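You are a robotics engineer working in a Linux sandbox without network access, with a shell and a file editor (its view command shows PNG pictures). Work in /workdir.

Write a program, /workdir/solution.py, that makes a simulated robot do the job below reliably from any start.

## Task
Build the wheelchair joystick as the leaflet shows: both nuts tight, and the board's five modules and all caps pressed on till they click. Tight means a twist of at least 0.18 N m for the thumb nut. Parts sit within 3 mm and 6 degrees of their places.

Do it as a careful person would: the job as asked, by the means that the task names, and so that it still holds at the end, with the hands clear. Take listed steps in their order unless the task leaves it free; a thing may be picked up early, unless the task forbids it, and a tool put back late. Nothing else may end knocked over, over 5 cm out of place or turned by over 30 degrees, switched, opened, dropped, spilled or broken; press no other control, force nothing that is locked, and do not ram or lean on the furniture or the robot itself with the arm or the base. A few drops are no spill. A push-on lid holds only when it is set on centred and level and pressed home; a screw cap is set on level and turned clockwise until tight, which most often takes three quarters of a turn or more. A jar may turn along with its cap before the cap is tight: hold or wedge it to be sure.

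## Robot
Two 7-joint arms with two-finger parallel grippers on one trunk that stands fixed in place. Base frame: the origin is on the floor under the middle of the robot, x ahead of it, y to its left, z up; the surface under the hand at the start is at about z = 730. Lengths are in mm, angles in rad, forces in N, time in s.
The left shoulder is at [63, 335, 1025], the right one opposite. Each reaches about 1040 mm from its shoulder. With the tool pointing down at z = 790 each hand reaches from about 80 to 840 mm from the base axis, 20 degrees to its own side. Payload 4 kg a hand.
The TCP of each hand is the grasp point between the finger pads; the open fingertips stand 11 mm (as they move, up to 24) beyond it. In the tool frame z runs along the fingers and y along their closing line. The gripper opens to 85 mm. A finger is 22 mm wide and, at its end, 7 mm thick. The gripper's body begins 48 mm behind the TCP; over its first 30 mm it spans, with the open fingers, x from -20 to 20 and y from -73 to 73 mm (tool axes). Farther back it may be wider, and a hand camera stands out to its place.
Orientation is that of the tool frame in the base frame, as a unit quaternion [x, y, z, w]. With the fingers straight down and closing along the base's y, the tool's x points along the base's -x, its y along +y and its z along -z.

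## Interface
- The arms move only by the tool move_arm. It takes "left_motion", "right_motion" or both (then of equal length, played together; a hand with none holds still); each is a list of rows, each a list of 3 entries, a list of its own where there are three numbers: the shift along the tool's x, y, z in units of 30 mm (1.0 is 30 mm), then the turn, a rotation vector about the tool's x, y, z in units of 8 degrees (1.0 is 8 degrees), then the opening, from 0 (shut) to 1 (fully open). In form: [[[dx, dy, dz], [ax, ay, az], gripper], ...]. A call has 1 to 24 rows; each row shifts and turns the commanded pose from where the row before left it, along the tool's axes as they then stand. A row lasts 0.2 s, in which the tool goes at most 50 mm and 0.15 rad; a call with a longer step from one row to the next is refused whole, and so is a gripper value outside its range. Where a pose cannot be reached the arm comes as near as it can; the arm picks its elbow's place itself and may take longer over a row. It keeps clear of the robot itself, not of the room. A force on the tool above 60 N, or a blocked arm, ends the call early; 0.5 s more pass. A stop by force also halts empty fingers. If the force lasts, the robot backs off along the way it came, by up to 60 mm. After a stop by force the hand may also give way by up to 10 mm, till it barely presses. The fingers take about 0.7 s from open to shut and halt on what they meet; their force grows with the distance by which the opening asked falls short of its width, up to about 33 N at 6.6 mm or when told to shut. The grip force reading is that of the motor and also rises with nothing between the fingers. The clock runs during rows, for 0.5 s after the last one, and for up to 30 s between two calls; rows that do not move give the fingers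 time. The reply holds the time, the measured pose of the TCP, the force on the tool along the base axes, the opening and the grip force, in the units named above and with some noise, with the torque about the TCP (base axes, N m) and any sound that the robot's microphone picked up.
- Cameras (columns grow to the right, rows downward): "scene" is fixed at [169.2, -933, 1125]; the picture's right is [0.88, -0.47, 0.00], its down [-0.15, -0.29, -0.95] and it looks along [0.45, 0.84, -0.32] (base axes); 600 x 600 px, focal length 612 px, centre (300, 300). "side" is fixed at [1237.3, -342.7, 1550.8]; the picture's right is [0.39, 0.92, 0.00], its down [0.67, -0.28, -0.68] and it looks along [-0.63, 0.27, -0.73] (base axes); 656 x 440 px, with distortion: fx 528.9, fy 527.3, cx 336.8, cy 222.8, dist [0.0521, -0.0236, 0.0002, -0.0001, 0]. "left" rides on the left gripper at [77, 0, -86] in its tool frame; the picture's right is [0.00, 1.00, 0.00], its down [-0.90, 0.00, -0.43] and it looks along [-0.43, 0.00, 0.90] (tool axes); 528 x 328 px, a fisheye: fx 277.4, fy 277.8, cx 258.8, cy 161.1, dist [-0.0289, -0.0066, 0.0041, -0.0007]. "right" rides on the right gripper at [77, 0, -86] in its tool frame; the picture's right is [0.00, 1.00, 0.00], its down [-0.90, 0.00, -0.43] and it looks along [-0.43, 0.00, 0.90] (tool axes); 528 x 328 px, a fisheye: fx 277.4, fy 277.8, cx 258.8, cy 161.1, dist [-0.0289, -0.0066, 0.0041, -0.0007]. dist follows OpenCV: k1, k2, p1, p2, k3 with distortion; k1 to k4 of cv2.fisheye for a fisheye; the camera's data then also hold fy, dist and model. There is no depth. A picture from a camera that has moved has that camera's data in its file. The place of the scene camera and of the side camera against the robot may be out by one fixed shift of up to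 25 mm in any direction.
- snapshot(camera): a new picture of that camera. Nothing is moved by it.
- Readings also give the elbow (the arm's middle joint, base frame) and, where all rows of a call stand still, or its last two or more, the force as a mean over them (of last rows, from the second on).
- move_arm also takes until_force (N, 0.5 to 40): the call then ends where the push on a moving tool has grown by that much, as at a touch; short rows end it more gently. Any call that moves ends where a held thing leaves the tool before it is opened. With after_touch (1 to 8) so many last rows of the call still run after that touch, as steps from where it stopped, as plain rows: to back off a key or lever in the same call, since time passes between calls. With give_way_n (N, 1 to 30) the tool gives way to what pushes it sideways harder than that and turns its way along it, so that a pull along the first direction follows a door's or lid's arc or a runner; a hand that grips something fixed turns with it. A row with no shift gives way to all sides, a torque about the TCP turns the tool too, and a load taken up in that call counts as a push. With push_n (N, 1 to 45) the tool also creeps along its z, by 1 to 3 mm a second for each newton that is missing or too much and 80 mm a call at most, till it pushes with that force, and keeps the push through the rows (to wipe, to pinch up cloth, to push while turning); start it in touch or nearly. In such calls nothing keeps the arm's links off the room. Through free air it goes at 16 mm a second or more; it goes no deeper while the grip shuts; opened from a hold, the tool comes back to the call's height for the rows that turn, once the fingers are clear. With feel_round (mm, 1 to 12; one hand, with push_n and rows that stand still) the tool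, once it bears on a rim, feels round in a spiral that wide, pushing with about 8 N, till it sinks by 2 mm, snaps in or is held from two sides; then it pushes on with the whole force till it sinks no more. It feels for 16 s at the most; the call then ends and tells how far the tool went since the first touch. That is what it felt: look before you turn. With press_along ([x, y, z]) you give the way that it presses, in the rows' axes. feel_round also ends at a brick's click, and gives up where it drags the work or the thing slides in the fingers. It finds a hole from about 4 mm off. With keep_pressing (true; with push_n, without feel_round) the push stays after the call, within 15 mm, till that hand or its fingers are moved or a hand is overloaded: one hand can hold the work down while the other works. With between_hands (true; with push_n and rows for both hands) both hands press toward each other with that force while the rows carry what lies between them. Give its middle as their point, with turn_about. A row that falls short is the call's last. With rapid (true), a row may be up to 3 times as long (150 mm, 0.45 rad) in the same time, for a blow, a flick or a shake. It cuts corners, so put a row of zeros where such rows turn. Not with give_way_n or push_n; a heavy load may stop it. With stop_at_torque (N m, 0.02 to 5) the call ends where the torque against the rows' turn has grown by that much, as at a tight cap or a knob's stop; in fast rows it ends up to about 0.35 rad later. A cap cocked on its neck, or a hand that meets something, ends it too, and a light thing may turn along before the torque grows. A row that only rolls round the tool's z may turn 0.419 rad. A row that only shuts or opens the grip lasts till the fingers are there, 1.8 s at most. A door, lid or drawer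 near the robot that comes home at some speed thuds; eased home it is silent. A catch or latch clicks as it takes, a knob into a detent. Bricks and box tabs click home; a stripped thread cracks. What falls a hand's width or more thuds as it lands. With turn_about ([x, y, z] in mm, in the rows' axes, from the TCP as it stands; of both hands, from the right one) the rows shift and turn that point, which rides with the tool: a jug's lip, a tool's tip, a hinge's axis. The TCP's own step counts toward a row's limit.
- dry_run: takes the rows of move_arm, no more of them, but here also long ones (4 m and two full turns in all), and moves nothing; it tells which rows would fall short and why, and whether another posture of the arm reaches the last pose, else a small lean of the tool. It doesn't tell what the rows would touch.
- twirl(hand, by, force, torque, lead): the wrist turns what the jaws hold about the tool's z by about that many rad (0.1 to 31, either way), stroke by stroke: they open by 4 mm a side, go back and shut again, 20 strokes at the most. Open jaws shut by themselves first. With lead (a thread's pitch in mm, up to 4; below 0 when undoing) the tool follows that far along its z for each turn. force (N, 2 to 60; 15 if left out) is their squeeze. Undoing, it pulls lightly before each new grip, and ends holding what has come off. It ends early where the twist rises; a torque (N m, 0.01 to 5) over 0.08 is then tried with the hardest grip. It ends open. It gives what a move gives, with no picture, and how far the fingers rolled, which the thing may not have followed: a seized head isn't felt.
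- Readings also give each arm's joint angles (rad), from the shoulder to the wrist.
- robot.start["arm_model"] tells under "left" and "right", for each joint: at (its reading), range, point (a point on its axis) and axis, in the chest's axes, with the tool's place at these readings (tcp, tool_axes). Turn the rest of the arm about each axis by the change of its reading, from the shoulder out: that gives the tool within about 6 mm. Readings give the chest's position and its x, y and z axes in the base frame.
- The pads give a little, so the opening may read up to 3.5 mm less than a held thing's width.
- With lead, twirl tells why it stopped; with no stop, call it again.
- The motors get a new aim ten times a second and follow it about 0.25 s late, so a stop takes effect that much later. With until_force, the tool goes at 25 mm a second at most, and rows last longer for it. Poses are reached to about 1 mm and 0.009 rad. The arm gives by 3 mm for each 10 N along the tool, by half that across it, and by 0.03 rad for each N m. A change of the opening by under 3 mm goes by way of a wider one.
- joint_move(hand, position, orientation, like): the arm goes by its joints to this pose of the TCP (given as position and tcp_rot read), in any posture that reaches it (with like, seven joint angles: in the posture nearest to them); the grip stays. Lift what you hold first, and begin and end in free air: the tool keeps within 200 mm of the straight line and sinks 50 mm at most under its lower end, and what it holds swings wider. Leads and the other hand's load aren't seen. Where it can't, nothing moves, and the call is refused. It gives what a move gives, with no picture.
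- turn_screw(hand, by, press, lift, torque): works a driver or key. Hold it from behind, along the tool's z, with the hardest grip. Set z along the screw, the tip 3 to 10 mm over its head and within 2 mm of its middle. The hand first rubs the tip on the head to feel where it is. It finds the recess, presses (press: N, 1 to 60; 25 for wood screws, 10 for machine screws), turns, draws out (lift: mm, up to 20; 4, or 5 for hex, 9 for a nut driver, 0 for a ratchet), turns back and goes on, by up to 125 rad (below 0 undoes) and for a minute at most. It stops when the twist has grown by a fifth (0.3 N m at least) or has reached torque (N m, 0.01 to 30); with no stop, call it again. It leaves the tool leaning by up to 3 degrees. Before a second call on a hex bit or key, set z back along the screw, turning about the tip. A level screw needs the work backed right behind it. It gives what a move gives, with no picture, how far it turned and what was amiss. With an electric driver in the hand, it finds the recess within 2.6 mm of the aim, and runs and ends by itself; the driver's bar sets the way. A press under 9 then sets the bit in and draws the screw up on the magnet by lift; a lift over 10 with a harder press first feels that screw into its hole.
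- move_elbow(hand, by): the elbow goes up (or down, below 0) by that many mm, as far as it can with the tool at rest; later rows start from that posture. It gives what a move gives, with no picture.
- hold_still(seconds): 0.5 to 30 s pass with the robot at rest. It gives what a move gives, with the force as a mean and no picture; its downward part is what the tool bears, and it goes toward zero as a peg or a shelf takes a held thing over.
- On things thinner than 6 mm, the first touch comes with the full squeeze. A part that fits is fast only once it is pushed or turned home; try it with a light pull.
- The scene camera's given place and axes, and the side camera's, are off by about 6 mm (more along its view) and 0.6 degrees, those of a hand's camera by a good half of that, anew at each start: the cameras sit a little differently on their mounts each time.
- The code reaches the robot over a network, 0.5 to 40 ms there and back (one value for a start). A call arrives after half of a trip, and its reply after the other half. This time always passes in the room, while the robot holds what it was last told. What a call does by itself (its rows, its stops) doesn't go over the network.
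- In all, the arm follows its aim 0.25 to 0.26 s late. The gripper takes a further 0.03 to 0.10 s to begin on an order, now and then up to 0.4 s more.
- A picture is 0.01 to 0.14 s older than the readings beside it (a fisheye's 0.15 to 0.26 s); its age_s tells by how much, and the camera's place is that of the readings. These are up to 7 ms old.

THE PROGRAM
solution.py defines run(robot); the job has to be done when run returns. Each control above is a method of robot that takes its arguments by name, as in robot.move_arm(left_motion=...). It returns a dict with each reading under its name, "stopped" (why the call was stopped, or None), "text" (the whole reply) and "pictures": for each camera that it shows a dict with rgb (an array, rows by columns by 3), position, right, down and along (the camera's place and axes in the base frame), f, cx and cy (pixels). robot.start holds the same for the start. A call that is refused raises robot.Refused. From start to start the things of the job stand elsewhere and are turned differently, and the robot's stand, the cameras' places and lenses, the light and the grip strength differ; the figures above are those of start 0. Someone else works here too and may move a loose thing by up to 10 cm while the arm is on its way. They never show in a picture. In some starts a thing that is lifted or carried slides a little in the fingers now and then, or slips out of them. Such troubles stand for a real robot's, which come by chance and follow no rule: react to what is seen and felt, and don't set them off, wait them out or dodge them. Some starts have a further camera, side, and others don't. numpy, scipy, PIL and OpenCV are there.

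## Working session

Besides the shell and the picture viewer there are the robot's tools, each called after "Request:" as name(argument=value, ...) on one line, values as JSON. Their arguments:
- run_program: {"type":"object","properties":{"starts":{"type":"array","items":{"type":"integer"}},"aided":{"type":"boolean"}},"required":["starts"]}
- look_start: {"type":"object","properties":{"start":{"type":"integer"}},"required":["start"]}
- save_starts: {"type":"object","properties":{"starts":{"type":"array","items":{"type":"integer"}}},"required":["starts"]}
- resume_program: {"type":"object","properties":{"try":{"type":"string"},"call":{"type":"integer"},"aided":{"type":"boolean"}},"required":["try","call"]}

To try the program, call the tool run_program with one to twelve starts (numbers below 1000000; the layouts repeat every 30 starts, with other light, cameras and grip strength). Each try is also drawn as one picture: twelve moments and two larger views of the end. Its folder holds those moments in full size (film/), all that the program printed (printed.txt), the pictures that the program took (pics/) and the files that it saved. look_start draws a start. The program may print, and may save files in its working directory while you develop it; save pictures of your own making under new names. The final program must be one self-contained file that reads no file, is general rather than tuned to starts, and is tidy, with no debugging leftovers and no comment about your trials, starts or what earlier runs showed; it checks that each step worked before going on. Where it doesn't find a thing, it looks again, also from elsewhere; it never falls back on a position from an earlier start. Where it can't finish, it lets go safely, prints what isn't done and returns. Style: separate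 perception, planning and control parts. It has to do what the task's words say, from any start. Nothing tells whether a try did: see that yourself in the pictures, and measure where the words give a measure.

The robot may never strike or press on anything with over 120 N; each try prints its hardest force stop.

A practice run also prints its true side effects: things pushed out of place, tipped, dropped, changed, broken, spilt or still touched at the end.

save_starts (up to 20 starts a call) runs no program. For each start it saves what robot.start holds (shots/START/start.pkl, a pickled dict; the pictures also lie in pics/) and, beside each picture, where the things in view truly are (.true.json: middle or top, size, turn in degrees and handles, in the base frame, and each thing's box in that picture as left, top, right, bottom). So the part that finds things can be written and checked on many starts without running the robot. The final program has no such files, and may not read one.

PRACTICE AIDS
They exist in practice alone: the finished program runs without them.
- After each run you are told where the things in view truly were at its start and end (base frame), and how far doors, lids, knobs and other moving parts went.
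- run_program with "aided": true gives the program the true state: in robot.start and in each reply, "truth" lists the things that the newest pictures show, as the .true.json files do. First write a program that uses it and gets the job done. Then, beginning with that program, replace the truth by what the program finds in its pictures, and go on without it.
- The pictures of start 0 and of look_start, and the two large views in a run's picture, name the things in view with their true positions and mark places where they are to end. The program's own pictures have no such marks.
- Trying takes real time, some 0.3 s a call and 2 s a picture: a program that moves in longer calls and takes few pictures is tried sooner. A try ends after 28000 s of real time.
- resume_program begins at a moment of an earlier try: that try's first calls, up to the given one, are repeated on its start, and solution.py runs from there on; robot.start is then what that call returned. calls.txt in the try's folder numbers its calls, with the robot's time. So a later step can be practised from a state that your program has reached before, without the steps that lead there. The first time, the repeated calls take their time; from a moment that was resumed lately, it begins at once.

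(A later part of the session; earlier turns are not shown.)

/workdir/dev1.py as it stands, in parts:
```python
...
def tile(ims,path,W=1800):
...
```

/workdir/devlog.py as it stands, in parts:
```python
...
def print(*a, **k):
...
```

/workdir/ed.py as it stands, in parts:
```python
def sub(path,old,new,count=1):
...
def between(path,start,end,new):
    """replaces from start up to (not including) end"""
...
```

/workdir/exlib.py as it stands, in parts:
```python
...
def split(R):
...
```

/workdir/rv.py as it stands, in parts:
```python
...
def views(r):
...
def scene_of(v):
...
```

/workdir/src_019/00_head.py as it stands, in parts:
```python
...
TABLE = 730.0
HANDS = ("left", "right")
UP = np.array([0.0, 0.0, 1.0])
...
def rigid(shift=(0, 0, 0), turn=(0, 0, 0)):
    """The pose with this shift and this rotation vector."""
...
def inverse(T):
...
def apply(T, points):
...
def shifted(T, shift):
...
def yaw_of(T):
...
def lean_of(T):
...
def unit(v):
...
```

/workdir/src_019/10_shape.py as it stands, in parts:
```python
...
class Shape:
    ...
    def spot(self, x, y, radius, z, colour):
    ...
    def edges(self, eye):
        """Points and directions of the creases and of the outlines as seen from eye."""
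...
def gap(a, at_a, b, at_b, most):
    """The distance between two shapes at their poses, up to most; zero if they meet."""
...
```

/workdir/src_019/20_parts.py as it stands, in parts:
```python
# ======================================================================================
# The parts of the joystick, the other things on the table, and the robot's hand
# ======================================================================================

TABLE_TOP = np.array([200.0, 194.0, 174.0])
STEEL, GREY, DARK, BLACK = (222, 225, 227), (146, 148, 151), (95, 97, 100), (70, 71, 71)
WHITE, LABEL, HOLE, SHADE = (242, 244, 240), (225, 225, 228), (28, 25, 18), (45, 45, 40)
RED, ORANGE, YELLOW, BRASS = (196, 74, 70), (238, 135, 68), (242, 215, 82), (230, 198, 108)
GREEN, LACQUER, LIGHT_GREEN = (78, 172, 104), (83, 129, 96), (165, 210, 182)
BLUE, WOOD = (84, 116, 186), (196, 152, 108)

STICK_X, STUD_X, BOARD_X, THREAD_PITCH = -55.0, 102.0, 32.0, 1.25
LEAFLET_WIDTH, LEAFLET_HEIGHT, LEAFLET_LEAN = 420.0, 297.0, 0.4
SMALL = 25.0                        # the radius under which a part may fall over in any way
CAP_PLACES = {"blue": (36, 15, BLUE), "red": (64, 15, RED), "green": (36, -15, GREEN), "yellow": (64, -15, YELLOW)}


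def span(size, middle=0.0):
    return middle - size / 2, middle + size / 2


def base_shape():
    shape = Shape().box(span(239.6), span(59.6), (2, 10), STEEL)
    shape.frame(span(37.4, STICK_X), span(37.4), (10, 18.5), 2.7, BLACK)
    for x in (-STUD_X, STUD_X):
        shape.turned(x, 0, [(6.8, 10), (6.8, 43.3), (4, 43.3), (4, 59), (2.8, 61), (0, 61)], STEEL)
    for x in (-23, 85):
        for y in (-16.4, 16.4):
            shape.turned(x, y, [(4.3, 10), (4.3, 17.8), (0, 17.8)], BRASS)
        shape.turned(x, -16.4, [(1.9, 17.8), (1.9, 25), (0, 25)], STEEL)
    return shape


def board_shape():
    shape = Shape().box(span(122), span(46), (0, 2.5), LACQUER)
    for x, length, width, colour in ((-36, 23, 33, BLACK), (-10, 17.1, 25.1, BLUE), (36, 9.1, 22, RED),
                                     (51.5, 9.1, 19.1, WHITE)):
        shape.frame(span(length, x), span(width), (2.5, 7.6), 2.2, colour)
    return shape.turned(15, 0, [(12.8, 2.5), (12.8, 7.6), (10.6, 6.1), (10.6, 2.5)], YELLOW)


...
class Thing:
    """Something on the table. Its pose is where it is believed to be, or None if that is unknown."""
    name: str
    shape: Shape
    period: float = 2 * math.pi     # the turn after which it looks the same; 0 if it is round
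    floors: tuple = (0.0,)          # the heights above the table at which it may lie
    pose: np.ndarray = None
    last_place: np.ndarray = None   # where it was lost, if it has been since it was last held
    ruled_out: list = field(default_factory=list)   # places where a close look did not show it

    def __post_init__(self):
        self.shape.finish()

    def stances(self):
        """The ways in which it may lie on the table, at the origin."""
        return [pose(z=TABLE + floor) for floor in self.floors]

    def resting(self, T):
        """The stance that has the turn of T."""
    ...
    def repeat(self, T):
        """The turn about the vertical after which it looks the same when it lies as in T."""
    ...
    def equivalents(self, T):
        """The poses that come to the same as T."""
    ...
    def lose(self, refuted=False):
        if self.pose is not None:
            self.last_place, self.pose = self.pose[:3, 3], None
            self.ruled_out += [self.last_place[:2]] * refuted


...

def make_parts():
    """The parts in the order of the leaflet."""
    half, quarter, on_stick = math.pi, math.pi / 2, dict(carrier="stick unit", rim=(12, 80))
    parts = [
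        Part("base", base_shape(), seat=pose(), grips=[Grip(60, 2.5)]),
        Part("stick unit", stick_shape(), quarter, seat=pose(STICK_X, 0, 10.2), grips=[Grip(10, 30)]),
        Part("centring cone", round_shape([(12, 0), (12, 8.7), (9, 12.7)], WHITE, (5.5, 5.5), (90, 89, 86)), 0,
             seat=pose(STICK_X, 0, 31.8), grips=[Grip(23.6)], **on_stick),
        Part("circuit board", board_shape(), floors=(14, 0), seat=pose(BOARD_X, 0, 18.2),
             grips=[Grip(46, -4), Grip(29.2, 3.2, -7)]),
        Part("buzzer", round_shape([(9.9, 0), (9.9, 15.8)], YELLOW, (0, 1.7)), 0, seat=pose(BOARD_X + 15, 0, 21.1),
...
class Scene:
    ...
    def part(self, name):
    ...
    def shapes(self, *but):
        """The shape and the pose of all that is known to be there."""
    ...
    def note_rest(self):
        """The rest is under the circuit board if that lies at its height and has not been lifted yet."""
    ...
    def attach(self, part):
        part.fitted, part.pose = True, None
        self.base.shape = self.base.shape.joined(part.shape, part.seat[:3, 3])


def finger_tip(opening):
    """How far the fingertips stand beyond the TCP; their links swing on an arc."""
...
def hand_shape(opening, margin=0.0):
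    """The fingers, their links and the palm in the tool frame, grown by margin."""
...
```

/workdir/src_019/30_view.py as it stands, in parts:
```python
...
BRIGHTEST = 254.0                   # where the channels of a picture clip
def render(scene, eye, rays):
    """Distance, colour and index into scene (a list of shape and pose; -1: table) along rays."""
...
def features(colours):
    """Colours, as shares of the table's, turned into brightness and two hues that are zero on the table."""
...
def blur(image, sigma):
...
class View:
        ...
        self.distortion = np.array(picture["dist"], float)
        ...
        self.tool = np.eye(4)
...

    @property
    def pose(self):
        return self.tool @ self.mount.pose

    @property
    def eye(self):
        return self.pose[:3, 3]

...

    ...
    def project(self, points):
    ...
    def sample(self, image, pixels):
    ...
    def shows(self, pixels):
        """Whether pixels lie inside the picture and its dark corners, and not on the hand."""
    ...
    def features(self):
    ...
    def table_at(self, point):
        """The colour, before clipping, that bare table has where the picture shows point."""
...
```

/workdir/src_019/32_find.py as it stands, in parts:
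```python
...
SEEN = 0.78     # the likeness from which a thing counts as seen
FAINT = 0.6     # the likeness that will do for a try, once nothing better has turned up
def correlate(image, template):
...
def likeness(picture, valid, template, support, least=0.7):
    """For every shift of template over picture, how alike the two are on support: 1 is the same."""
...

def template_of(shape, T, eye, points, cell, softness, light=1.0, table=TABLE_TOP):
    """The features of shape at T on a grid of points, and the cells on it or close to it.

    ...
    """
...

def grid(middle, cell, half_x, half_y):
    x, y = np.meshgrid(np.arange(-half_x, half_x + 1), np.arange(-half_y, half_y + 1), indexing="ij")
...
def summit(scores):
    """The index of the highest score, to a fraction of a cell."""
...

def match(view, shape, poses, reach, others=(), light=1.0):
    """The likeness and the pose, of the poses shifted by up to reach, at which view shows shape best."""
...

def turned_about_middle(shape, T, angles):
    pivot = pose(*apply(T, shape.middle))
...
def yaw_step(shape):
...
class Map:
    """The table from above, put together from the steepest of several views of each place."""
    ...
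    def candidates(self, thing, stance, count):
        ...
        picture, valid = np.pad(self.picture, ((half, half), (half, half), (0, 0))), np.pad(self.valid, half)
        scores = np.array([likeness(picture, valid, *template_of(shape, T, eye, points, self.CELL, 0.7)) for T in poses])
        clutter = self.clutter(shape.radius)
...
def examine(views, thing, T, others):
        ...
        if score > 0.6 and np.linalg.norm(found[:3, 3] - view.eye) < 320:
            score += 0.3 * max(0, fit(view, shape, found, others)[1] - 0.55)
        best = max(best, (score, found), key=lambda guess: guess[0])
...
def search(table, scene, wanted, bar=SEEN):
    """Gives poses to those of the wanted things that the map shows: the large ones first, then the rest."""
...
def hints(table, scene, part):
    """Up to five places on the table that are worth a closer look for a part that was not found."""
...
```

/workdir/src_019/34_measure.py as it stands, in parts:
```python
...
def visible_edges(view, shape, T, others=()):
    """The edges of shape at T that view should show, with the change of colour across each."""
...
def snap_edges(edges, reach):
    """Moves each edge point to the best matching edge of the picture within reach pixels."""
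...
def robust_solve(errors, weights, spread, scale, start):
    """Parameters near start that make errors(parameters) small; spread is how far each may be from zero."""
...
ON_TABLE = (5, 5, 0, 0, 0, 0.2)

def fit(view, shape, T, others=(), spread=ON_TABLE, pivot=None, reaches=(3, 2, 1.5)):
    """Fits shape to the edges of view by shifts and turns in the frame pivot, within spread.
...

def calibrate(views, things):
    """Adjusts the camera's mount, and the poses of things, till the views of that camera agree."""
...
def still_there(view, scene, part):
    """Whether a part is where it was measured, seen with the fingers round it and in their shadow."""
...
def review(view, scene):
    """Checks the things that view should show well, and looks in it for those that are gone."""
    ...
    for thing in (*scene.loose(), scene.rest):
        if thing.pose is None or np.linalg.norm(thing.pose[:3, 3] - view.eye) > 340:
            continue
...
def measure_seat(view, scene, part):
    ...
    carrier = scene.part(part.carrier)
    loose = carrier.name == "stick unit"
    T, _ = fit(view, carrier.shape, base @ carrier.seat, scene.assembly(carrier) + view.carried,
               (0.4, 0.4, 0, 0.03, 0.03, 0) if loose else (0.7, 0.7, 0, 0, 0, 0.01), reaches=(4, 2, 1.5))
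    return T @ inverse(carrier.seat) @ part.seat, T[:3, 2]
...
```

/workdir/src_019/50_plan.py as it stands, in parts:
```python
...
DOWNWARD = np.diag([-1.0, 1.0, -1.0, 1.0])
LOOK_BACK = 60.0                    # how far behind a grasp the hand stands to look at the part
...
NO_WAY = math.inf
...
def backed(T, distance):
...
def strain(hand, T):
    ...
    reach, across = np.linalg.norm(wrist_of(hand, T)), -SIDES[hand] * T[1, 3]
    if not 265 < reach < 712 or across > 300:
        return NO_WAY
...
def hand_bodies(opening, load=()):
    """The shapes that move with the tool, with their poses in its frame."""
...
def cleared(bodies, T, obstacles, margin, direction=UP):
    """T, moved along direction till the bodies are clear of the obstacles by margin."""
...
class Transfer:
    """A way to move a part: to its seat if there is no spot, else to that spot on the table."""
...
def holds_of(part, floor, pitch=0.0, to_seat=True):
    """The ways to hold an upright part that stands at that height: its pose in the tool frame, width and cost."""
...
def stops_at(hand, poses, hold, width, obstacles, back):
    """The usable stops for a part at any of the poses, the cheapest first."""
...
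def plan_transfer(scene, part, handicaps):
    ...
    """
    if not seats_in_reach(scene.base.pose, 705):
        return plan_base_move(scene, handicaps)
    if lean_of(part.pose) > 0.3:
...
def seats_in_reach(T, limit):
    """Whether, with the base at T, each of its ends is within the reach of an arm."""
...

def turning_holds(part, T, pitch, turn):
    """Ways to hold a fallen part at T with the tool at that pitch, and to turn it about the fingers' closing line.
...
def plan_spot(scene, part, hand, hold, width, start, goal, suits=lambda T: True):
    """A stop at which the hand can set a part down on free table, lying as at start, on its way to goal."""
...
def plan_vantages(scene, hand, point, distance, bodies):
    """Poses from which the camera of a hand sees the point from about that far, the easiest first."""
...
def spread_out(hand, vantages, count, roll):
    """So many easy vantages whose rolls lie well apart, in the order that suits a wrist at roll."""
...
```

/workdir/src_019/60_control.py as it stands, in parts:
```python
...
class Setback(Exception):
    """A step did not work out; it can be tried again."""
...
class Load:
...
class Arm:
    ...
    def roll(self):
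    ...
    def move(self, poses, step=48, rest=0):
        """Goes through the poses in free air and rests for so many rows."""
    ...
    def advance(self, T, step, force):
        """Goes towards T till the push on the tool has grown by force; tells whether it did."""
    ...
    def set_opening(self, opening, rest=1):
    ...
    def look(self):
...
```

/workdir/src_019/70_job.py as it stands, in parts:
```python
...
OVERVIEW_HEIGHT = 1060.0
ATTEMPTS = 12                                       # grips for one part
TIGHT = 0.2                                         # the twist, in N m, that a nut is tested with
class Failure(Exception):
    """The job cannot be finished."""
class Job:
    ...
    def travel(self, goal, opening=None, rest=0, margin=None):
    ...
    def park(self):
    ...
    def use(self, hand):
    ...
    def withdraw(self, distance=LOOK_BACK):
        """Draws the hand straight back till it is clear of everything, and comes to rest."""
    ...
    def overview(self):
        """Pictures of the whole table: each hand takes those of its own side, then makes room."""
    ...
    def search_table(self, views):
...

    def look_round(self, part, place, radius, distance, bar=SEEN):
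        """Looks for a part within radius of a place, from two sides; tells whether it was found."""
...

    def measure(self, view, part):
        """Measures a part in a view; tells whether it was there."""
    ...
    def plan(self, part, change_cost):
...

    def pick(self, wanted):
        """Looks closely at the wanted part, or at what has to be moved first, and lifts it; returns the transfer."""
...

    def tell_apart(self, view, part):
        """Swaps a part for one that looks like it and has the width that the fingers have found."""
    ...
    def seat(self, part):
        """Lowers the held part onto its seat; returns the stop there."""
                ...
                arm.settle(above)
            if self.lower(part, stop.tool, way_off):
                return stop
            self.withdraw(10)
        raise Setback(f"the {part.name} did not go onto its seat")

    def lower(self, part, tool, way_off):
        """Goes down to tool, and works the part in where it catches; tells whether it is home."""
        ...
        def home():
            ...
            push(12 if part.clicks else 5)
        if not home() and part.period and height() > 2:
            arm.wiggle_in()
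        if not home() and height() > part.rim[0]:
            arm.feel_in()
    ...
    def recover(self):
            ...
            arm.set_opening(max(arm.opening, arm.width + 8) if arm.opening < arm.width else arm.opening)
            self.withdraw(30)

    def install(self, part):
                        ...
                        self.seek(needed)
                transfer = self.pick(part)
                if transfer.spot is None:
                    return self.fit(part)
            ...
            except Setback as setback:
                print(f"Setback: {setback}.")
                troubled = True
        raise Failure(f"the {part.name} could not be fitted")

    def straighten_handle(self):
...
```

```bash
cd /workdir && export OMP_NUM_THREADS=1 OPENBLAS_NUM_THREADS=1; cat > e1.py <<'E'
from ed import *
# ---- template with cover, match on a ground
between('32_find.py','def template_of(','def grid(','''def likeness_before(behind, picture, valid, template, support, cover):
    """The same before a background that is not table; cover is the share of each cell that the template fills."""
    change, behind, template = (picture - behind) * valid[..., None], behind * valid[..., None], template * cover[..., None]
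    common = correlate(change, template) - correlate((change * behind).sum(-1), cover ** 2)
    expected = (correlate(0.3 + 0.7 * valid, (template ** 2).sum(-1)) + correlate((behind ** 2).sum(-1), cover ** 4)
                - 2 * correlate(behind, template * cover[..., None] ** 2))
    return 2 * common / (correlate((change ** 2).sum(-1), support) + expected + 0.004 * cover.sum() + 1e-6)


def as_seen(shares, softness, table):
    """The features of colours, given as shares of the table's, once they have been blurred and clipped."""
    return features(np.minimum(blur(shares, softness) * table, BRIGHTEST) / np.minimum(table, BRIGHTEST))


def template_of(shape, T, eye, points, cell, softness, light=1.0, table=TABLE_TOP):
    """The features of shape at T on a grid of points, the cells on it or close to it, and those on it.

    light is the share of the light that falls on the shape, table the colour that the table has in the picture.
    """
    _, colour, owner = render([(shape, T)], eye, unit(points - eye).reshape(-1, 3))
    colour, covered = (colour / TABLE_TOP).reshape(points.shape), (owner == 0).reshape(points.shape[:2])
    shadow = np.where(covered[..., None], light, 1 - 0.3 * blur(covered, 3 / cell)[..., None])
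    near = ndimage.distance_transform_edt(~covered) < 1.5 + 3.5 / cell
    return as_seen(colour * shadow, softness, table), near, covered


def background(view, ground, points, softness, table):
    """The features that the ground should have on a grid of points, and the light on it in the picture."""
    _, colour, owner = render(ground, view.eye, unit(points - view.eye).reshape(-1, 3))
    colour, pixels = (colour / TABLE_TOP).reshape(points.shape), view.project(points)
    on = (owner >= 0).reshape(points.shape[:2]) & view.shows(pixels)
    light = np.median(view.sample(view.rgb, pixels)[on] / table / colour[on], 0) if on.any() else np.ones(3)
    light = np.clip(light.mean(), 0.6, 1.1) * np.clip(light / (light.mean() + 1e-6), 0.9, 1.1)
    return as_seen(colour * np.where(on[..., None], light, 1), softness, table), light


''')
between('32_find.py','def match(','def turned_about_middle','''def match(view, shape, poses, reach, others=(), light=1.0, ground=()):
    """The likeness and the pose, of the poses shifted by up to reach, at which view shows shape best.

    others are shapes that may hide it, ground those that it may lie on.
    """
    middle, eye = np.mean([apply(T, shape.middle) for T in poses], 0), view.eye
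    pixel = np.linalg.norm(middle - eye) / view.focal[0]
    cell = max(pixel, shape.radius / 55)
    outline = np.vstack([apply(T, shape.points[::5]) for T in poses]) - eye
    extent = np.abs(eye + outline * (middle[2] - eye[2]) / np.minimum(outline[:, 2:], -20) - middle).max(0)
    slack = math.ceil(reach / cell)
    points = grid(middle, cell, *(np.minimum((extent[:2] + 4) / cell, 110).astype(int) + 3 + slack))
    pixels = view.project(points)
    valid = view.shows(pixels)
    if not valid.any():
        return 0.0, poses[0]
    hidden = render([*others, *view.carried], eye, unit(points - eye).reshape(-1, 3))[2].reshape(valid.shape) >= 0
    valid &= ~ndimage.binary_dilation(hidden, iterations=2)
    picture, inner, best = view.sample(view.features, pixels), points[slack:-slack, slack:-slack], (0.0, poses[0])
    softness, table = 0.9 * pixel / cell, view.table_at(middle)
    if ground:
        behind, light = background(view, ground, points, softness, table)
    for T in poses:
        template, support, covered = template_of(shape, T, eye, inner, cell, softness, light, table)
        if ground:
            scores = likeness_before(behind, picture, valid, template, support, np.sqrt(blur(covered, softness)))
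        else:
            scores = likeness(picture, valid, template, support, 0.3 if shape.radius > 100 else 0.6)
        if scores.max() > best[0]:
            best = float(scores.max()), shifted(T, [*(summit(scores) - slack) * cell, 0])
    return best


''')
sub('32_find.py','*template_of(shape, T, eye, points, self.CELL, 0.7))','*template_of(shape, T, eye, points, self.CELL, 0.7)[:2])')
# ---- fit with several views
between('34_measure.py','def fit(','def calibrate','''def fit(views, shape, T, others=(), spread=ON_TABLE, pivot=None, reaches=(3, 2, 1.5)):
    """Fits shape to the edges of the views by shifts and turns in the frame pivot, within spread.

    Returns the pose and the share of the shape's strong edges that the pictures have there.
    """
    pivot = pose(*T[:3, 3]) if pivot is None else pivot
    spread, local, x, share = np.maximum(spread, 1e-5), inverse(pivot) @ T, np.zeros(6), 0.0

    def errors(x):
        moved = pivot @ rigid(x[:3], x[3:]) @ local
        return np.concatenate([edges.errors(inverse(edges.view.pose) @ moved) for edges in found])

    for reach in reaches:
        found = [visible_edges(view, shape, T, others) for view in views]
        found = [snap_edges(edges, reach) for edges in found if len(edges.points) >= 12]
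        if not found:
            return T, 0.0
        weights = np.concatenate([edges.weights for edges in found])
        x, residuals = robust_solve(errors, weights, spread, reach / 2.5, x)
        T = pivot @ rigid(x[:3], x[3:]) @ local
        expected = np.minimum(np.linalg.norm(np.vstack([edges.contrast for edges in found]), axis=1), 80) + 1
        share = np.average((np.abs(residuals) < 1) & (weights > 0.2), weights=expected)
    return T, share


''')
import re
for f in ('32_find.py','34_measure.py'):
    s=open('src/'+f).read(); open('src/'+f,'w').write(s.replace(' fit(view,',' fit([view],'))
sub('20_parts.py','''

def make_parts():''','''
    def tumbles(self):
        """The turns, but for those about the vertical, in which it may come to lie on top of other things."""
        tilts = [0] if self.shape.radius > 60 else np.linspace(0, math.pi, 5)
        return [rigid(turn=(0, tilt, 0)) @ pose(yaw=spin) for tilt in tilts
                for spin in ((0, math.pi / 2) if self.period and 0 < tilt < 3 else (0,))]


def make_parts():''')
open('src/36_fallen.py','w').write('''# ======================================================================================
# Perception: parts that have fallen onto the assembly
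# ======================================================================================

def sighted(views, shape, T, reach, others, ground):
    """The likeness of shape, turned as in T, in the views, and the pose at which their lines of sight to it meet."""
    found = [match(view, shape, [T], reach, others, ground=ground) for view in views]
    middle, scores = apply(T, shape.middle), np.array([score for score, _ in found])
    across = [np.eye(3) - np.outer(*[unit(apply(at, shape.middle) - view.eye)] * 2) for view, (_, at) in zip(views, found)]
    shifts = [at[:3, 3] - T[:3, 3] for _, at in found]
    shift = np.linalg.solve(sum(w * A for w, A in zip(scores ** 3, across)) + 1e-4 * np.eye(3),
                            sum(w * A @ b for w, A, b in zip(scores ** 3, across, shifts)))
    misses = np.array([np.linalg.norm(A @ (shift - b)) for A, b in zip(across, shifts)])
    if not TABLE < middle[2] + shift[2] < TABLE + 130:
        return 0.0, T
    return np.mean(scores / (1 + (misses / (3 + shape.radius / 10)) ** 2)), shifted(T, shift)


def climb(views, shape, T, others, ground):
    """Turns shape about its middle, in ever smaller steps, as long as the views agree better; likeness and pose."""
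    reach = 5 + shape.radius / 10
    best = sighted(views, shape, T, reach, others, ground)
    for step in np.array([2, 2, 1, 1, 0.5]) * min(0.15, 8 / shape.radius):
        for axis in np.vstack([np.eye(3), -np.eye(3)]):
            pivot = best[1] @ pose(*shape.middle)
            turned = pivot @ rigid(turn=step * axis) @ pose(*-shape.middle)
            best = max(best, sighted(views, shape, turned, reach, others, ground), key=lambda guess: guess[0])
    return best


def find_perched(views, scene, part):
    """The likeness and the pose of a part that lies on the assembly or leans against it, from several views."""
    shape, base, others = part.shape, scene.base, scene.shapes(scene.base, part)
    ground = [(base.shape, fit(views, base.shape, base.pose, others, (2, 2, 0, 0, 0, 0.02))[0])]
    height, guesses = min(part.seat[2, 3], 48) + shape.middle[2] + 0.1 * shape.radius, []
    for x, turn in itertools.product((-80, 0, 80), part.tumbles()):
        T = shifted(turn, apply(base.pose, (x, 0, height)) - apply(turn, shape.middle))
        poses = turned_about_middle(shape, T, np.arange(0, part.repeat(T) or 1e-3, 1.5 * yaw_step(shape)))
        guesses += [match(view, shape, poses, 48, others, ground=ground) for view in views]
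    for keep, improve in ((12, lambda T: sighted(views, shape, T, 20 + shape.radius / 5, others, ground)),
                          (3, lambda T: climb(views, shape, T, others, ground))):
        guesses = [improve(T) for _, T in sorted(guesses, key=lambda guess: -guess[0])[:keep]]
    score, T = max(guesses, key=lambda guess: guess[0])
    fitted, share = fit(views, shape, T, others, (2, 2, 3, 0.1, 0.1, 0.1), pose(*apply(T, shape.middle)))
    return score, share, fitted if share > 0.4 else T
''')
E
python3 e1.py; cat > t48.py <<'E'
exec(open('/workdir/rv.py').read().split("if __name__")[0])
def outline(v,sh,T,size=200):
    im=v.rgb[...,::-1].astype(np.uint8); u,w=v.project(apply(T,sh.middle)[None])[0]; h=int(max(40,sh.radius*1.4)); s=size/(2*h)
    a=cv2.resize(cv2.getRectSubPix(im,(2*h,2*h),(float(u),float(w))),(size,size),interpolation=cv2.INTER_CUBIC)
    for p in visible_edges(v,sh,T).pixels[::2]: cv2.circle(a,tuple(((p-(u,w))*s+size/2).astype(int).tolist()),0,(255,0,255),-1)
    return a[::-1,::-1].copy()
if sys.argv[0]=='t48.py':
  ims=[]
  for r,idx,n in (('019_87',(25,26),'circuit board'),('019_62',(30,31),'circuit board'),('019_66',(89,),'gaiter'),('019_87',(25,26),'cover'),('019_87',(25,26),'fuse')):
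    V=views(r); vs=[V[i] for i in idx]; sc=scene_of(vs[0]); p=sc.part(n); p.pose=None; t=time.time()
    s,e,T=find_perched(vs,sc,p); L=inverse(sc.base.pose)@T
    print(r,n,'score %.2f share %.2f'%(s,e),apply(T,p.shape.middle).round(1),'yaw %.0f lean %.0f'%(np.degrees(yaw_of(T)),np.degrees(lean_of(T))),'cpu %.0f'%(time.time()-t),flush=True)
    ims+=[outline(v,p.shape,T,300) for v in vs]
  tile(ims,'/workdir/tmp/a.png',1500)
E
python3 t48.py
```

```text
019_87 circuit board score 0.78 share 0.87 [636.7  92.7 758.2] yaw -1 lean 13 cpu 40
019_62 circuit board score 0.79 share 0.87 [ 641.1 -148.8  756.6] yaw -85 lean 4 cpu 42
019_66 gaiter score 0.52 share 0.31 [ 511.8 -110.   794.5] yaw 94 lean 152 cpu 24
019_87 cover score 0.41 share 0.26 [597.4  92.  748.2] yaw 176 lean 0 cpu 38
019_87 fuse score 0.61 share 0.46 [668.4  92.5 765.3] yaw -20 lean 147 cpu 23
```

View /workdir/tmp/a.png

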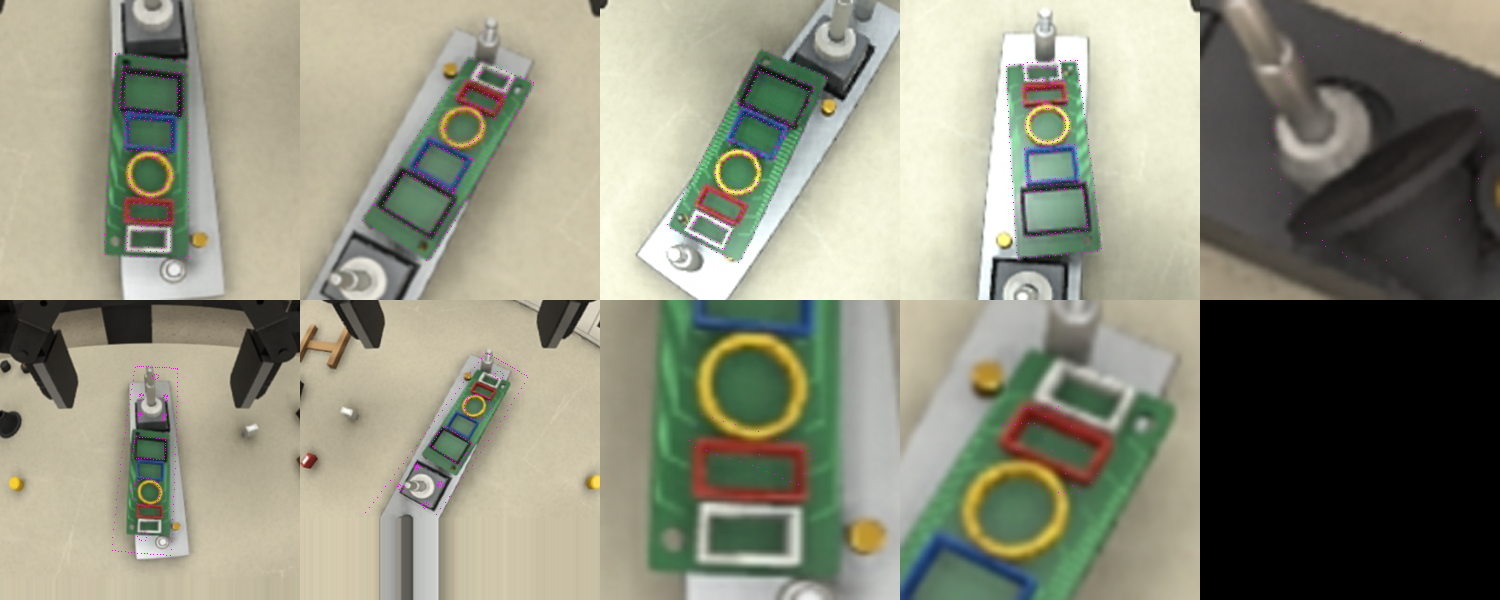

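```bash
cd /workdir && export OMP_NUM_THREADS=1 OPENBLAS_NUM_THREADS=1; cat > e1.py <<'E'
from ed import *
sub('36_fallen.py','''    return score, share, fitted if share > 0.4 else T
''','''    return (score + share) / 2, fitted if share > 0.4 else T
''')
# ---- flags
sub('20_parts.py','''    ruled_out: list = field(default_factory=list)   # places where a close look did not show it
''','''    ruled_out: list = field(default_factory=list)   # places where a close look did not show it
    perched: bool = False           # it has fallen onto the assembly
''')
sub('20_parts.py','''            self.last_place, self.pose = self.pose[:3, 3], None
            self.ruled_out += [self.last_place[:2]] * refuted
''','''            self.ruled_out += [self.pose[:2, 3]] * refuted
            self.last_place = self.pose[:3, 3] if self.last_place is None else self.last_place
            self.pose, self.perched = None, False
''')
sub('20_parts.py',"# where it was lost, if it has been since it was last held","# where it last was for certain, if it has been lost or set down")
# ---- planning
sub('50_plan.py','if not 265 < reach < 712 or across > 300:','if not 265 < reach < 712 or across > min(300, T[0, 3] - 130):')
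sub('50_plan.py','''    if not seats_in_reach(scene.base.pose, 705):
''','''    if part.perched:
        return plan_salvage(scene, part, handicaps)
    if not seats_in_reach(scene.base.pose, 705):
''')
sub('50_plan.py','''def turning_holds(part, T, pitch, turn):''','''def plan_salvage(scene, part, handicaps):
    """How to take a part that has fallen onto the assembly to the table, in whatever grip has room."""
    obstacles, T, options = scene.shapes(part), part.pose, []
    holds = [(hold, width, cost + 2 * abs(pitch), same, pose(*T[:2, 3], TABLE, yaw_of(same)))
             for pitch in (0, 0.3, -0.3) for hold, width, cost in holds_of(part, T[2, 3], pitch, False)
             for same in part.equivalents(T) if lean_of(T) < 0.6]
    holds += [(hold, width, cost + 3, T, shifted(part.resting(T), [*T[:2, 3], 0])) for hold, width, cost in pinches(part, T)]
    for hand, (hold, width, cost, at, lying) in itertools.product(HANDS, holds):
        for pick in stops_at(hand, [at], hold, width, obstacles, LOOK_BACK):
            if apply(pick.tool, hand_shape(round(pick.opening)).points)[:, 2].min() > TABLE + 1:
                options.append((pick.cost + cost + handicaps[hand], Transfer(part, hand, pick, hold, width), lying))
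    for _, transfer, lying in sorted(options, key=lambda option: option[0])[:3]:
        transfer.spot = plan_spot(scene, part, transfer.hand, transfer.hold, transfer.width, lying, T[:2, 3])
        if transfer.spot:
            return transfer
    return None


def pinches(part, T):
    """Ways to take a part at T, however it is turned, from above: its pose in the tool frame, width and cost."""
    points, (x, y, z) = apply(T, part.shape.points), apply(T, part.shape.middle)
    frames = [pose(x, y, z, yaw) for yaw in np.arange(0, 6.28, math.pi / 12)]
    across = [apply(inverse(frame), points)[:, 1] for frame in frames]
    widths = np.ptp(across, axis=1)
    for frame, sides, width, before, after in zip(frames, across, widths, np.roll(widths, 1), np.roll(widths, -1)):
        if width < min(before + 0.3, after + 0.3, 70):
            for share, pitch in itertools.product((0.8, 0.4, 0), (0, 0.4, -0.4)):
                tips = frame @ pose(0, sides.min() + width / 2, share * (points[:, 2].min() - z)) @ rigid(turn=(0, pitch, 0))
                yield inverse(backed(tips @ DOWNWARD, finger_tip(width))) @ T, width, 3 * (0.8 - share) + 2 * abs(pitch)


def turning_holds(part, T, pitch, turn):''')
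# ---- job
sub('70_job.py','''ATTEMPTS = 12 ''','''NUDGES = [(0, 0, 0), (0.8, 0, 0), (-0.4, 0.7, 0), (-0.4, -0.7, 0), (0, 0, 0)]    # for a part that catches on the stick
ATTEMPTS = 12 ''')
between('70_job.py','    def look_round(','    def measure(','''    def looks(self, place, distance, count):
        """Yields pictures of a place from so many sides."""
        hands = [self.arm.hand] if self.arm.load else HANDS
        options = {hand: plan_vantages(self.scene, hand, place, distance, self.arm.bodies) for hand in hands}
        self.use(min(hands, key=lambda h: options[h][0][0] + (h != self.arm.hand) if options[h] else NO_WAY))
        for T in spread_out(self.arm.hand, options[self.arm.hand], count, self.arm.roll):
            self.travel(T, None if self.arm.load else 85, rest=3)
            yield self.arm.look()

    def look_round(self, part, place, radius, distance, bar=SEEN):
        """Looks for a part on the table within radius of a place; tells whether it was found."""
        views = []
        for view in self.looks(place, distance, 2):
            views.append(view)
            search(Map(views, place, (radius + part.shape.radius,) * 2), self.scene, [part], bar)
            if part.pose is not None:
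                return True
        return False

    def look_on_assembly(self, part, bar):
        """Looks whether a part that was dropped lies on the assembly or leans against it; tells whether it does."""
        base = self.scene.base
        if part is base or not part.lifted or base.pose is None:
            return False
        x, y, _ = apply(inverse(base.pose), part.last_place)
        if abs(x) > 160 + part.shape.radius or abs(y) > 70 + part.shape.radius:
            return False
        score, T = find_perched(list(self.looks(apply(base.pose, (np.clip(x, -60, 60), 0, 0)), 170, 3)), self.scene, part)
        if score > bar:
            part.pose, part.perched = T, True
        return score > bar

    def seek(self, part):
        """Looks for a part round its last place, on the assembly, all over the table, and at whatever might be it."""
        scene = self.scene
        if part.last_place is not None and self.look_round(part, part.last_place, 150, 190):
            if part.lifted and part is not scene.base and gap(part.shape, part.pose, scene.base.shape, scene.base.pose, 3) < 1:
                self.look_on_assembly(part, 0.55)
            return
        if self.arm.load:
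            raise Setback(f"the {part.name} is not where it was")
        if self.look_on_assembly(part, 0.55):
            return
        self.park()
        table = self.search_table(self.overview())
        if part.pose is None and not self.look_on_assembly(part, 0.35):
            looks = itertools.product((SEEN, FAINT), hints(table, scene, part))
            if not any(self.look_round(part, at, 60, 110, bar) for bar, at in looks):
                raise Failure(f"the {part.name} was not found")

''')
sub('70_job.py','''            part.pose = T
            self.scene.note_rest()
''','''            part.pose, part.last_place = T, None if part.last_place is None else T[:3, 3]
            self.scene.note_rest()
''')
between('70_job.py','    def pick(self, wanted):','    def tell_apart','''    def size_up(self, wanted):
        """Looks closely at the wanted part, or at what has to be moved first; returns the transfer for that."""
        transfer = self.plan(wanted, 0.5)
        scene, part = self.scene, transfer.part
        self.use(transfer.hand)
        arm, tool, opening = self.arm, transfer.pick.tool, transfer.pick.opening
        self.travel(cleared(hand_bodies(opening), backed(tool, LOOK_BACK), scene.shapes(), 18, -tool[:3, 2]), opening, 3)
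        if part.perched:
            return transfer
        view = arm.look()
        self.measure(view, part)
        review(view, scene)
        for needed in (part, wanted, scene.base):
            if needed.pose is None:
                raise Setback(f"the {needed.name} has been moved")
        transfer = self.plan(wanted, 3)
        if transfer.hand != arm.hand or transfer.part is not part:
            raise Setback(f"the {part.name} has to be reached in another way")
        return transfer

    def pick(self, transfer):
        """Grips the part of a transfer and lifts it."""
        arm, scene, part, tool, opening = self.arm, self.scene, transfer.part, transfer.pick.tool, transfer.pick.opening
        above = cleared(hand_bodies(opening), backed(tool, 12), scene.shapes(), 8, -tool[:3, 2])
        self.travel(above, opening, 2, margin=7)
        if arm.advance(backed(tool, 3), 5, 4):
            raise Setback(f"the fingers met something beside the {part.name}")
        if part.perched:
            arm.advance(tool, 1.5, 4)
            least, most = max(4, 0.6 * transfer.width), transfer.width + 4
        else:
            arm.move([tool], 5, rest=3)
            view = arm.look()
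            if not still_there(view, scene, part):
                raise Setback(f"the {part.name} is not between the fingers")
            least, most = transfer.width - 1.3, transfer.width + 1.3 + 18 * abs(tool[2, 1])
        error = (inverse(arm.pose) @ part.pose - inverse(tool) @ part.pose)[:3, 3]
        arm.set_opening(0, 2)
        if not least < arm.width < most:
            if not part.perched:
                self.tell_apart(view, part)
            raise Setback(f"the fingers did not shut on the {part.name}")
        place = transfer.spot.place if transfer.spot else pose(*part.pose[:2, 3], TABLE, yaw_of(part.pose))
        hold, width = shifted(transfer.hold, error * (1, 0, 1)), min(arm.width, transfer.width + 1)
        arm.load = Load(part, hold, width, place, askew=part.perched)
        part.pose, part.last_place, part.ruled_out, part.lifted, part.perched = None, None, [], True, False
        arm.move([shifted(arm.pose, 22 * UP)], 11)

''')
sub('70_job.py','''                transfer = self.pick(part)
''','''                transfer = self.size_up(part)
                self.pick(transfer)
''')
sub('70_job.py','''                print(f"Setback: {setback}.")
''','''                print(f"Setback: {setback}.")
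                if part.perched:
                    part.lose()
''')
sub('70_job.py','''            if self.lower(part, stop.tool, way_off):
                return stop
            self.withdraw(10)
''','''            for count, nudge in enumerate(NUDGES if part.on_stick else NUDGES[:1]):
                tool = shifted(stop.tool, nudge)
                if count:
                    arm.move([shifted(tool, (arm.pose[2, 3] - tool[2, 3] + 4) * way_off)], 2, rest=2)
                if self.lower(part, tool, way_off):
                    return stop
            self.withdraw(10)
''')
sub('70_job.py','''        if not home() and part.period and height() > 2:
''','''        if part.on_stick and height() > part.rim[0] + 2:
            return False
        if not home() and part.period and height() > 2:
''')
sub('70_job.py','if not home() and height() > part.rim[0]:','if not home() and height() > part.rim[0] and not part.on_stick:')
sub('70_job.py','''            self.withdraw(30)
''','''            if not arm.fell_short:
                self.withdraw(30)
''')
sub('20_parts.py','''    def stances(self):
        """A small or slender''','''    @property
    def on_stick(self):
        return self.carrier == "stick unit"

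    def stances(self):
        """A small or slender''')
sub('34_measure.py','''    loose = carrier.name == "stick unit"
''','')
sub('34_measure.py','if loose else','if part.on_stick else')
sub('34_measure.py','''        if thing.pose is None or np.linalg''','''        if thing.pose is None or thing.perched or np.linalg''')
E
python3 e1.py; cat devlog.py | head -70; cat x2.py | head -40; sed -n 1,60p fake.py
```

```text
# ---------------------------------------------------------------- development logging
import pickle as _pk, sys as _sys, time as _time, traceback as _tb
_LOG = open('log.txt', 'w'); _PICS = open('views.pkl', 'wb'); _MOVES = open('moves.pkl', 'wb'); _S = dict(job=None, n=0, calls=0, t=0)
def log(*a):
    print(*a, file=_LOG, flush=True)
def _where(skip=2):
    f = _sys._getframe(skip); names = []
    while f and len(names) < 6:
        n = f.f_code.co_name
        if n in ('build', 'run'): break
        if n not in ('play', 'install', '_wrapped', 'call'): names.append(n)
        f = f.f_back
    return '.'.join(names[::-1])
def _f(v, n=1): return '[' + ' '.join('%.*f' % (n, x) for x in v) + ']'
class _Robot:
    def __init__(s, r): s.r = r; s.start = r.start; s.Refused = r.Refused
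    def __getattr__(s, name):
        def call(**kw):
            rep = getattr(s.r, name)(**kw); _S['calls'] += 1
            h = 'left' if 'left_motion' in kw or kw.get('camera') == 'left' or kw.get('hand') == 'left' else 'right'
            _S['t'] = rep.get('t', _S['t'])
            if name == 'snapshot':
                job = _S['job']; arm = job.arms.get(kw['camera']); sc = job.scene; pic = dict(rep['pictures'][kw['camera']])
                pic['rgb'] = cv2.imencode('.png', pic['rgb'])[1]
                if arm:
                    pic.update(tcp=arm.reading('position'), width=min(85., arm.width), hand=h, name=_where(), truth=rep.get('truth', []), t=_S['t'], call=_S['calls'],
                           mount=arm.mount.pose.copy(), load=(arm.load.part.name, arm.load.hold.copy()) if arm.load else None,
                           belief={p.name: p.pose for p in (*sc.parts, sc.rest, sc.leaflet)}, fitted=[p.name for p in sc.parts if p.fitted])
                    _pk.dump(pic, _PICS); _PICS.flush()
                log('#%d t%.0f PIC %d %s %s' % (_S['calls'], _S['t'], _S['n'], h, _where())); _S['n'] += 1; _S['truth'] = rep.get('truth', [])
            else:
                _pk.dump(dict(name=name, kw=kw, where=_where(), hand=h, aim=_S.get('aim'), rep={k: v for k, v in rep.items() if k not in ('pictures',)}), _MOVES); _MOVES.flush()
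                o = ' '.join('%s=%s' % (k, round(v, 2) if isinstance(v, float) else v) for k, v in kw.items() if 'motion' not in k)
                extra = [l for l in rep['text'].splitlines() if l.startswith('heard') or 'short' in l or 'felt' in l]
                R = Rotation.from_quat(rep[h + '_tcp_rot']).as_matrix()
                log('#%d t%.0f %s %s r%d %s p%s y%.2f w%.1f F%s Tz%.2f %s %s' % (_S['calls'], _S['t'], h[0], _where(), len(kw.get(h + '_motion', [])), o, _f(rep[h + '_position']) + (' e' + _f(rep[h + '_position'] - _S['aim'][:3, 3]) if _S.get('aim') is not None and np.linalg.norm(rep[h + '_position'] - _S['aim'][:3, 3]) < 15 else ''),
                    math.atan2(-R[1, 0], -R[0, 0]), rep[h + '_gripper_width'], _f(rep.get(h + '_mean force', rep[h + '_wrist_force'])), rep[h + '_wrist_torque'][2],
                    'STOP ' + rep['stopped'][:150] if rep['stopped'] else '', ' | '.join(extra)[:300]))
            return rep
        return call
def _spy(name, show):
    old = globals()[name]
    def _wrapped(*a, **k):
        t = _time.process_time(); out = old(*a, **k)
        try: log('   >', name, show(out, *a, **k), 'cpu %.1f' % (_time.process_time() - t))
        except Exception as e: log('   >', name, 'logerr', repr(e))
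        return out
    globals()[name] = _wrapped
def _p(T): return 'None' if T is None else '%s yaw %.1f lean %.1f' % (_f(T[:3, 3]), math.degrees(yaw_of(T)), math.degrees(lean_of(T)))
def _true(T):
    if T is None: return ''
    t = min(_S.get('truth') or [None], key=lambda t: t and math.dist(t['centre'][:2], T[:2, 3]) + 0.3 * abs(t['foot_top_z'][0] - T[2, 3]))
    return '' if t is None else 'TRUE %s %s z%.0f yaw %.0f tilt %.0f' % (t['name'], _f(t['centre'][:2], 0), t['foot_top_z'][0], t['yaw'], t['tilt'])
exec(open('/workdir/spies.py').read())
_print = print
def print(*a, **k):
    _print(*a, **k)
    if 'file' not in k: _print('***', *a, file=_LOG, flush=True)
_init = Job.__init__
def _job_init(self, robot): _init(self, robot); _S['job'] = self
Job.__init__ = _job_init
_rows = Arm.rows
def _arm_rows(self, poses, step): _S['aim'] = poses[-1]; return _rows(self, poses, step)
Arm.rows = _arm_rows
_run = run
def run(robot):
    try: _run(_Robot(robot))
    except Exception: print(_tb.format_exc())
def _close(self, part):
    arm = self.arm
    T = min(plan_vantages(self.scene, arm.hand, part.pose[:3, 3], 87, arm.bodies), key=lambda v: v[0] + 0.2 * abs(roll_of(arm.hand, v[1]) - arm.roll))[1]
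    self.travel(T, 34, rest=3)
    if not self.measure(arm.look(), part): raise Setback('close look failed')
def _topple(self, part, times):
    """lays a part down by the reverse of the righting move"""
    sc = self.scene
    for k in range(times):
        if part.pose is None: self.seek(part); _close(self, part)
        def plan(p):
            opts = []
            widths = {g.yaw: g.width for g in part.grips}
            T = part.pose; middle = apply(T, part.shape.middle)
            for same, (yaw, width), flip in itertools.product(part.equivalents(T), list(widths.items())[:1], (0, math.pi)):
                closing = (same @ pose(yaw=yaw + flip))[:3, 1]; after = part.resting(rigid(turn=math.pi / 2 * closing) @ T)
                if abs(closing[2]) > 0.1 or after[2, 2] > T[2, 2] - 0.5: continue
                tips = pose(*middle, math.atan2(-closing[0], closing[1])) @ rigid(turn=(0, -0.55, 0)) @ DOWNWARD @ pose(z=6)
                for lying in (np.eye(4), after @ inverse(T)):
                    tips = shifted(tips, lying[2, :3] * max(0, TABLE + 2 - apply(lying @ tips, [(-11, 0, 0), (11, 0, 0)])[:, 2].min()))
                hold = inverse(backed(tips, finger_tip(width))) @ T
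                for hand in HANDS:
                    for pick in stops_at(hand, [T], hold, width, sc.shapes(part), LOOK_BACK):
                        opts.append((pick.cost + 0.3 * (hand != self.arm.hand) + 0.1 * abs(roll_of(hand, pick.tool) - math.pi), Transfer(part, hand, pick, hold, width), shifted(after, [*T[:2, 3], 0])))
            for _, t, after in sorted(opts, key=lambda o: o[0])[:3]:
                t.spot = plan_spot(sc, part, t.hand, t.hold, t.width, after, WORK_PLACE)
                if t.spot: return t
            raise Setback('no way to topple')
        self.plan = plan
        try: self.set_down(self.pick(part).spot)
        finally: del self.plan
        part.lose()
def _right(self, part):
    troubled = False
    for _ in range(6):
        try:
            if troubled: self.recover()
            troubled = False
            if part.pose is None: self.seek(part); _close(self, part)
            if lean_of(part.pose) < 0.3: return print('upright', part.name)
"""Kinematic stand-in for the robot (development only)."""
exec(open('data.py').read())
CAM=geo.start(0)['pictures']['left']
class Refused(Exception): pass
class Fake:
    Refused=Refused
    def __init__(s,layout,poses,seed=0,events=None):
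        s.rng=np.random.default_rng(seed); st=geo.start(layout); s.t=0; s.snaps=0; s.events=events or {}
        s.T={h:rigid(st[h+'_position'],Rotation.from_quat(st[h+'_tcp_rot']).as_rotvec()) for h in HANDS}
        s.roll={h:math.pi-SIDES[h]*st[h+'_joint angles'][6] for h in HANDS}
        s.roll={h:s.roll[h]+wrap(roll_of(h,s.T[h])-s.roll[h]) for h in HANDS}
        s.w={h:85. for h in HANDS}; s.held={h:None for h in HANDS}; s.torque=0
        s.sc=Scene(); s.all=s.sc.parts+[s.sc.rest,s.sc.leaflet]
        for p in s.all: p.pose=poses[p.name].copy(); p.on=False; p.angle=0; p.snapped=False
        s.M={h:Mount() for h in HANDS}
        for h in HANDS: s.M[h].pose=s.M[h].pose@rigid(s.rng.normal(0,[1.5,1.5,3]),s.rng.normal(0,0.004,3))
        s.start=s.reply(); s.hits={}; s.carried=0; s.lifts=0
    def reply(s,stopped=None,heard=()):
        r={'stopped':stopped,'text':'\n'.join('heard: '+x for x in heard),'t':s.t,'pictures':{}}
        for h in HANDS:
            r.update({h+'_position':s.T[h][:3,3].round(1).tolist(),h+'_tcp_rot':Rotation.from_matrix(s.T[h][:3,:3]).as_quat().round(3).tolist(),h+'_gripper_width':s.w[h],
                h+'_grip_force':30.0,h+'_joint angles':[0]*5+[1.0]+[SIDES[h]*(math.pi-s.roll[h])],h+'_wrist_torque':[0,0,s.torque],h+'_wrist_force':[0,0,0]})
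        return r
    def seat_of(s,p):
        for q in s.sc.parts[1:]:
            if q is p or (q.thread and p.thread):
                S=s.sc.base.pose@q.seat
                if math.dist(S[:2,3],p.pose[:2,3])<3: return S
    def support(s,p):
        S=s.seat_of(p)
        if S is not None: return S[2,3]+p.thread*(1-min(1,p.angle/38.7))
        if p.name=='circuit board' and math.dist(p.pose[:2,3],s.sc.rest.pose[:2,3])<10: return TABLE+14
        return TABLE
    def put(s,p,T):
        if p is s.sc.base:
            for q in s.sc.parts:
                if q.on: q.pose=T@inverse(p.pose)@q.pose
        p.pose=T
    def move_arm(s,left_motion=None,right_motion=None,until_force=None,stop_at_torque=None,**kw):
        h='left' if left_motion else 'right'; rows=left_motion or right_motion; assert 1<=len(rows)<=24; heard=[]; s.t+=0.5
        for d,a,g in rows:
            d=np.array(d)*30; a=np.radians(np.array(a)*8); assert 0<=g<=1 and np.linalg.norm(d)<=50 and np.linalg.norm(a)<=(0.419 if not a[:2].any() and not d.any() else 0.15),(d,a)
            s.t+=max(0.2,np.linalg.norm(d)/25 if until_force else 0); T0=s.T[h]; T=T0@rigid(d,a)
            if s.held[h] and g*85>s.w[h]+1:
                p=s.held[h][0]; s.held[h]=None; s.torque=0; z=s.support(p)
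                if p.pose[2,2]>0.9 and p.pose[2,3]-z>2: print('   FAKE dropped',p.name,p.pose[2,3]-z)
                s.put(p,pose(*p.pose[:2,3],z,yaw_of(p.pose)) if p.pose[2,2]>0.9 else shifted(p.resting(p.pose),[*p.pose[:2,3],0])); p.on=s.seat_of(p) is not None
            if not s.held[h]:
                w0=s.w[h]; s.w[h]=g*85
                for p in s.sc.parts:
                    H=inverse(T0)@p.pose
                    if np.linalg.norm(H[:3,3])>90: continue
                    P=apply(H,p.shape.edges(apply(inverse(H),[300,0,0]))[0]); P=P[(abs(P[:,0])<11)&((abs(P[:,1])<w0/2+8)|(p.name!="handle"))&(P[:,2]<finger_tip(max(0,w0-14))-0.2)&(P[:,2]>-12)]
                    if len(P)>3 and abs(P[:,1]).max()<w0/2+1 and g*85<np.ptp(P[:,1]) and (not p.on or p.thread or np.ptp(P[:,1])>15):
                        wd=np.ptp(P[:,1]); wd=min([gr.width for gr in p.grips if abs(gr.width-wd)<(2.5 if p.name!='gaiter' else 20)] or [wd])
                        H[1,3]-=(P[:,1].max()+P[:,1].min())/2; s.held[h]=(p,H); s.w[h]=wd; p.on=False; s.lifts+=1; s.carried=0; break
            w=np.linalg.norm(wrist_of(h,T))
            if w>725 or w<250: s.hits['reach %s'%h]=round(w)
            s.roll[h]+=wrap(roll_of(h,T)-s.roll[h])
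            if not -0.1<s.roll[h]<6.38: s.hits['roll %s'%h]=round(s.roll[h],2)
```

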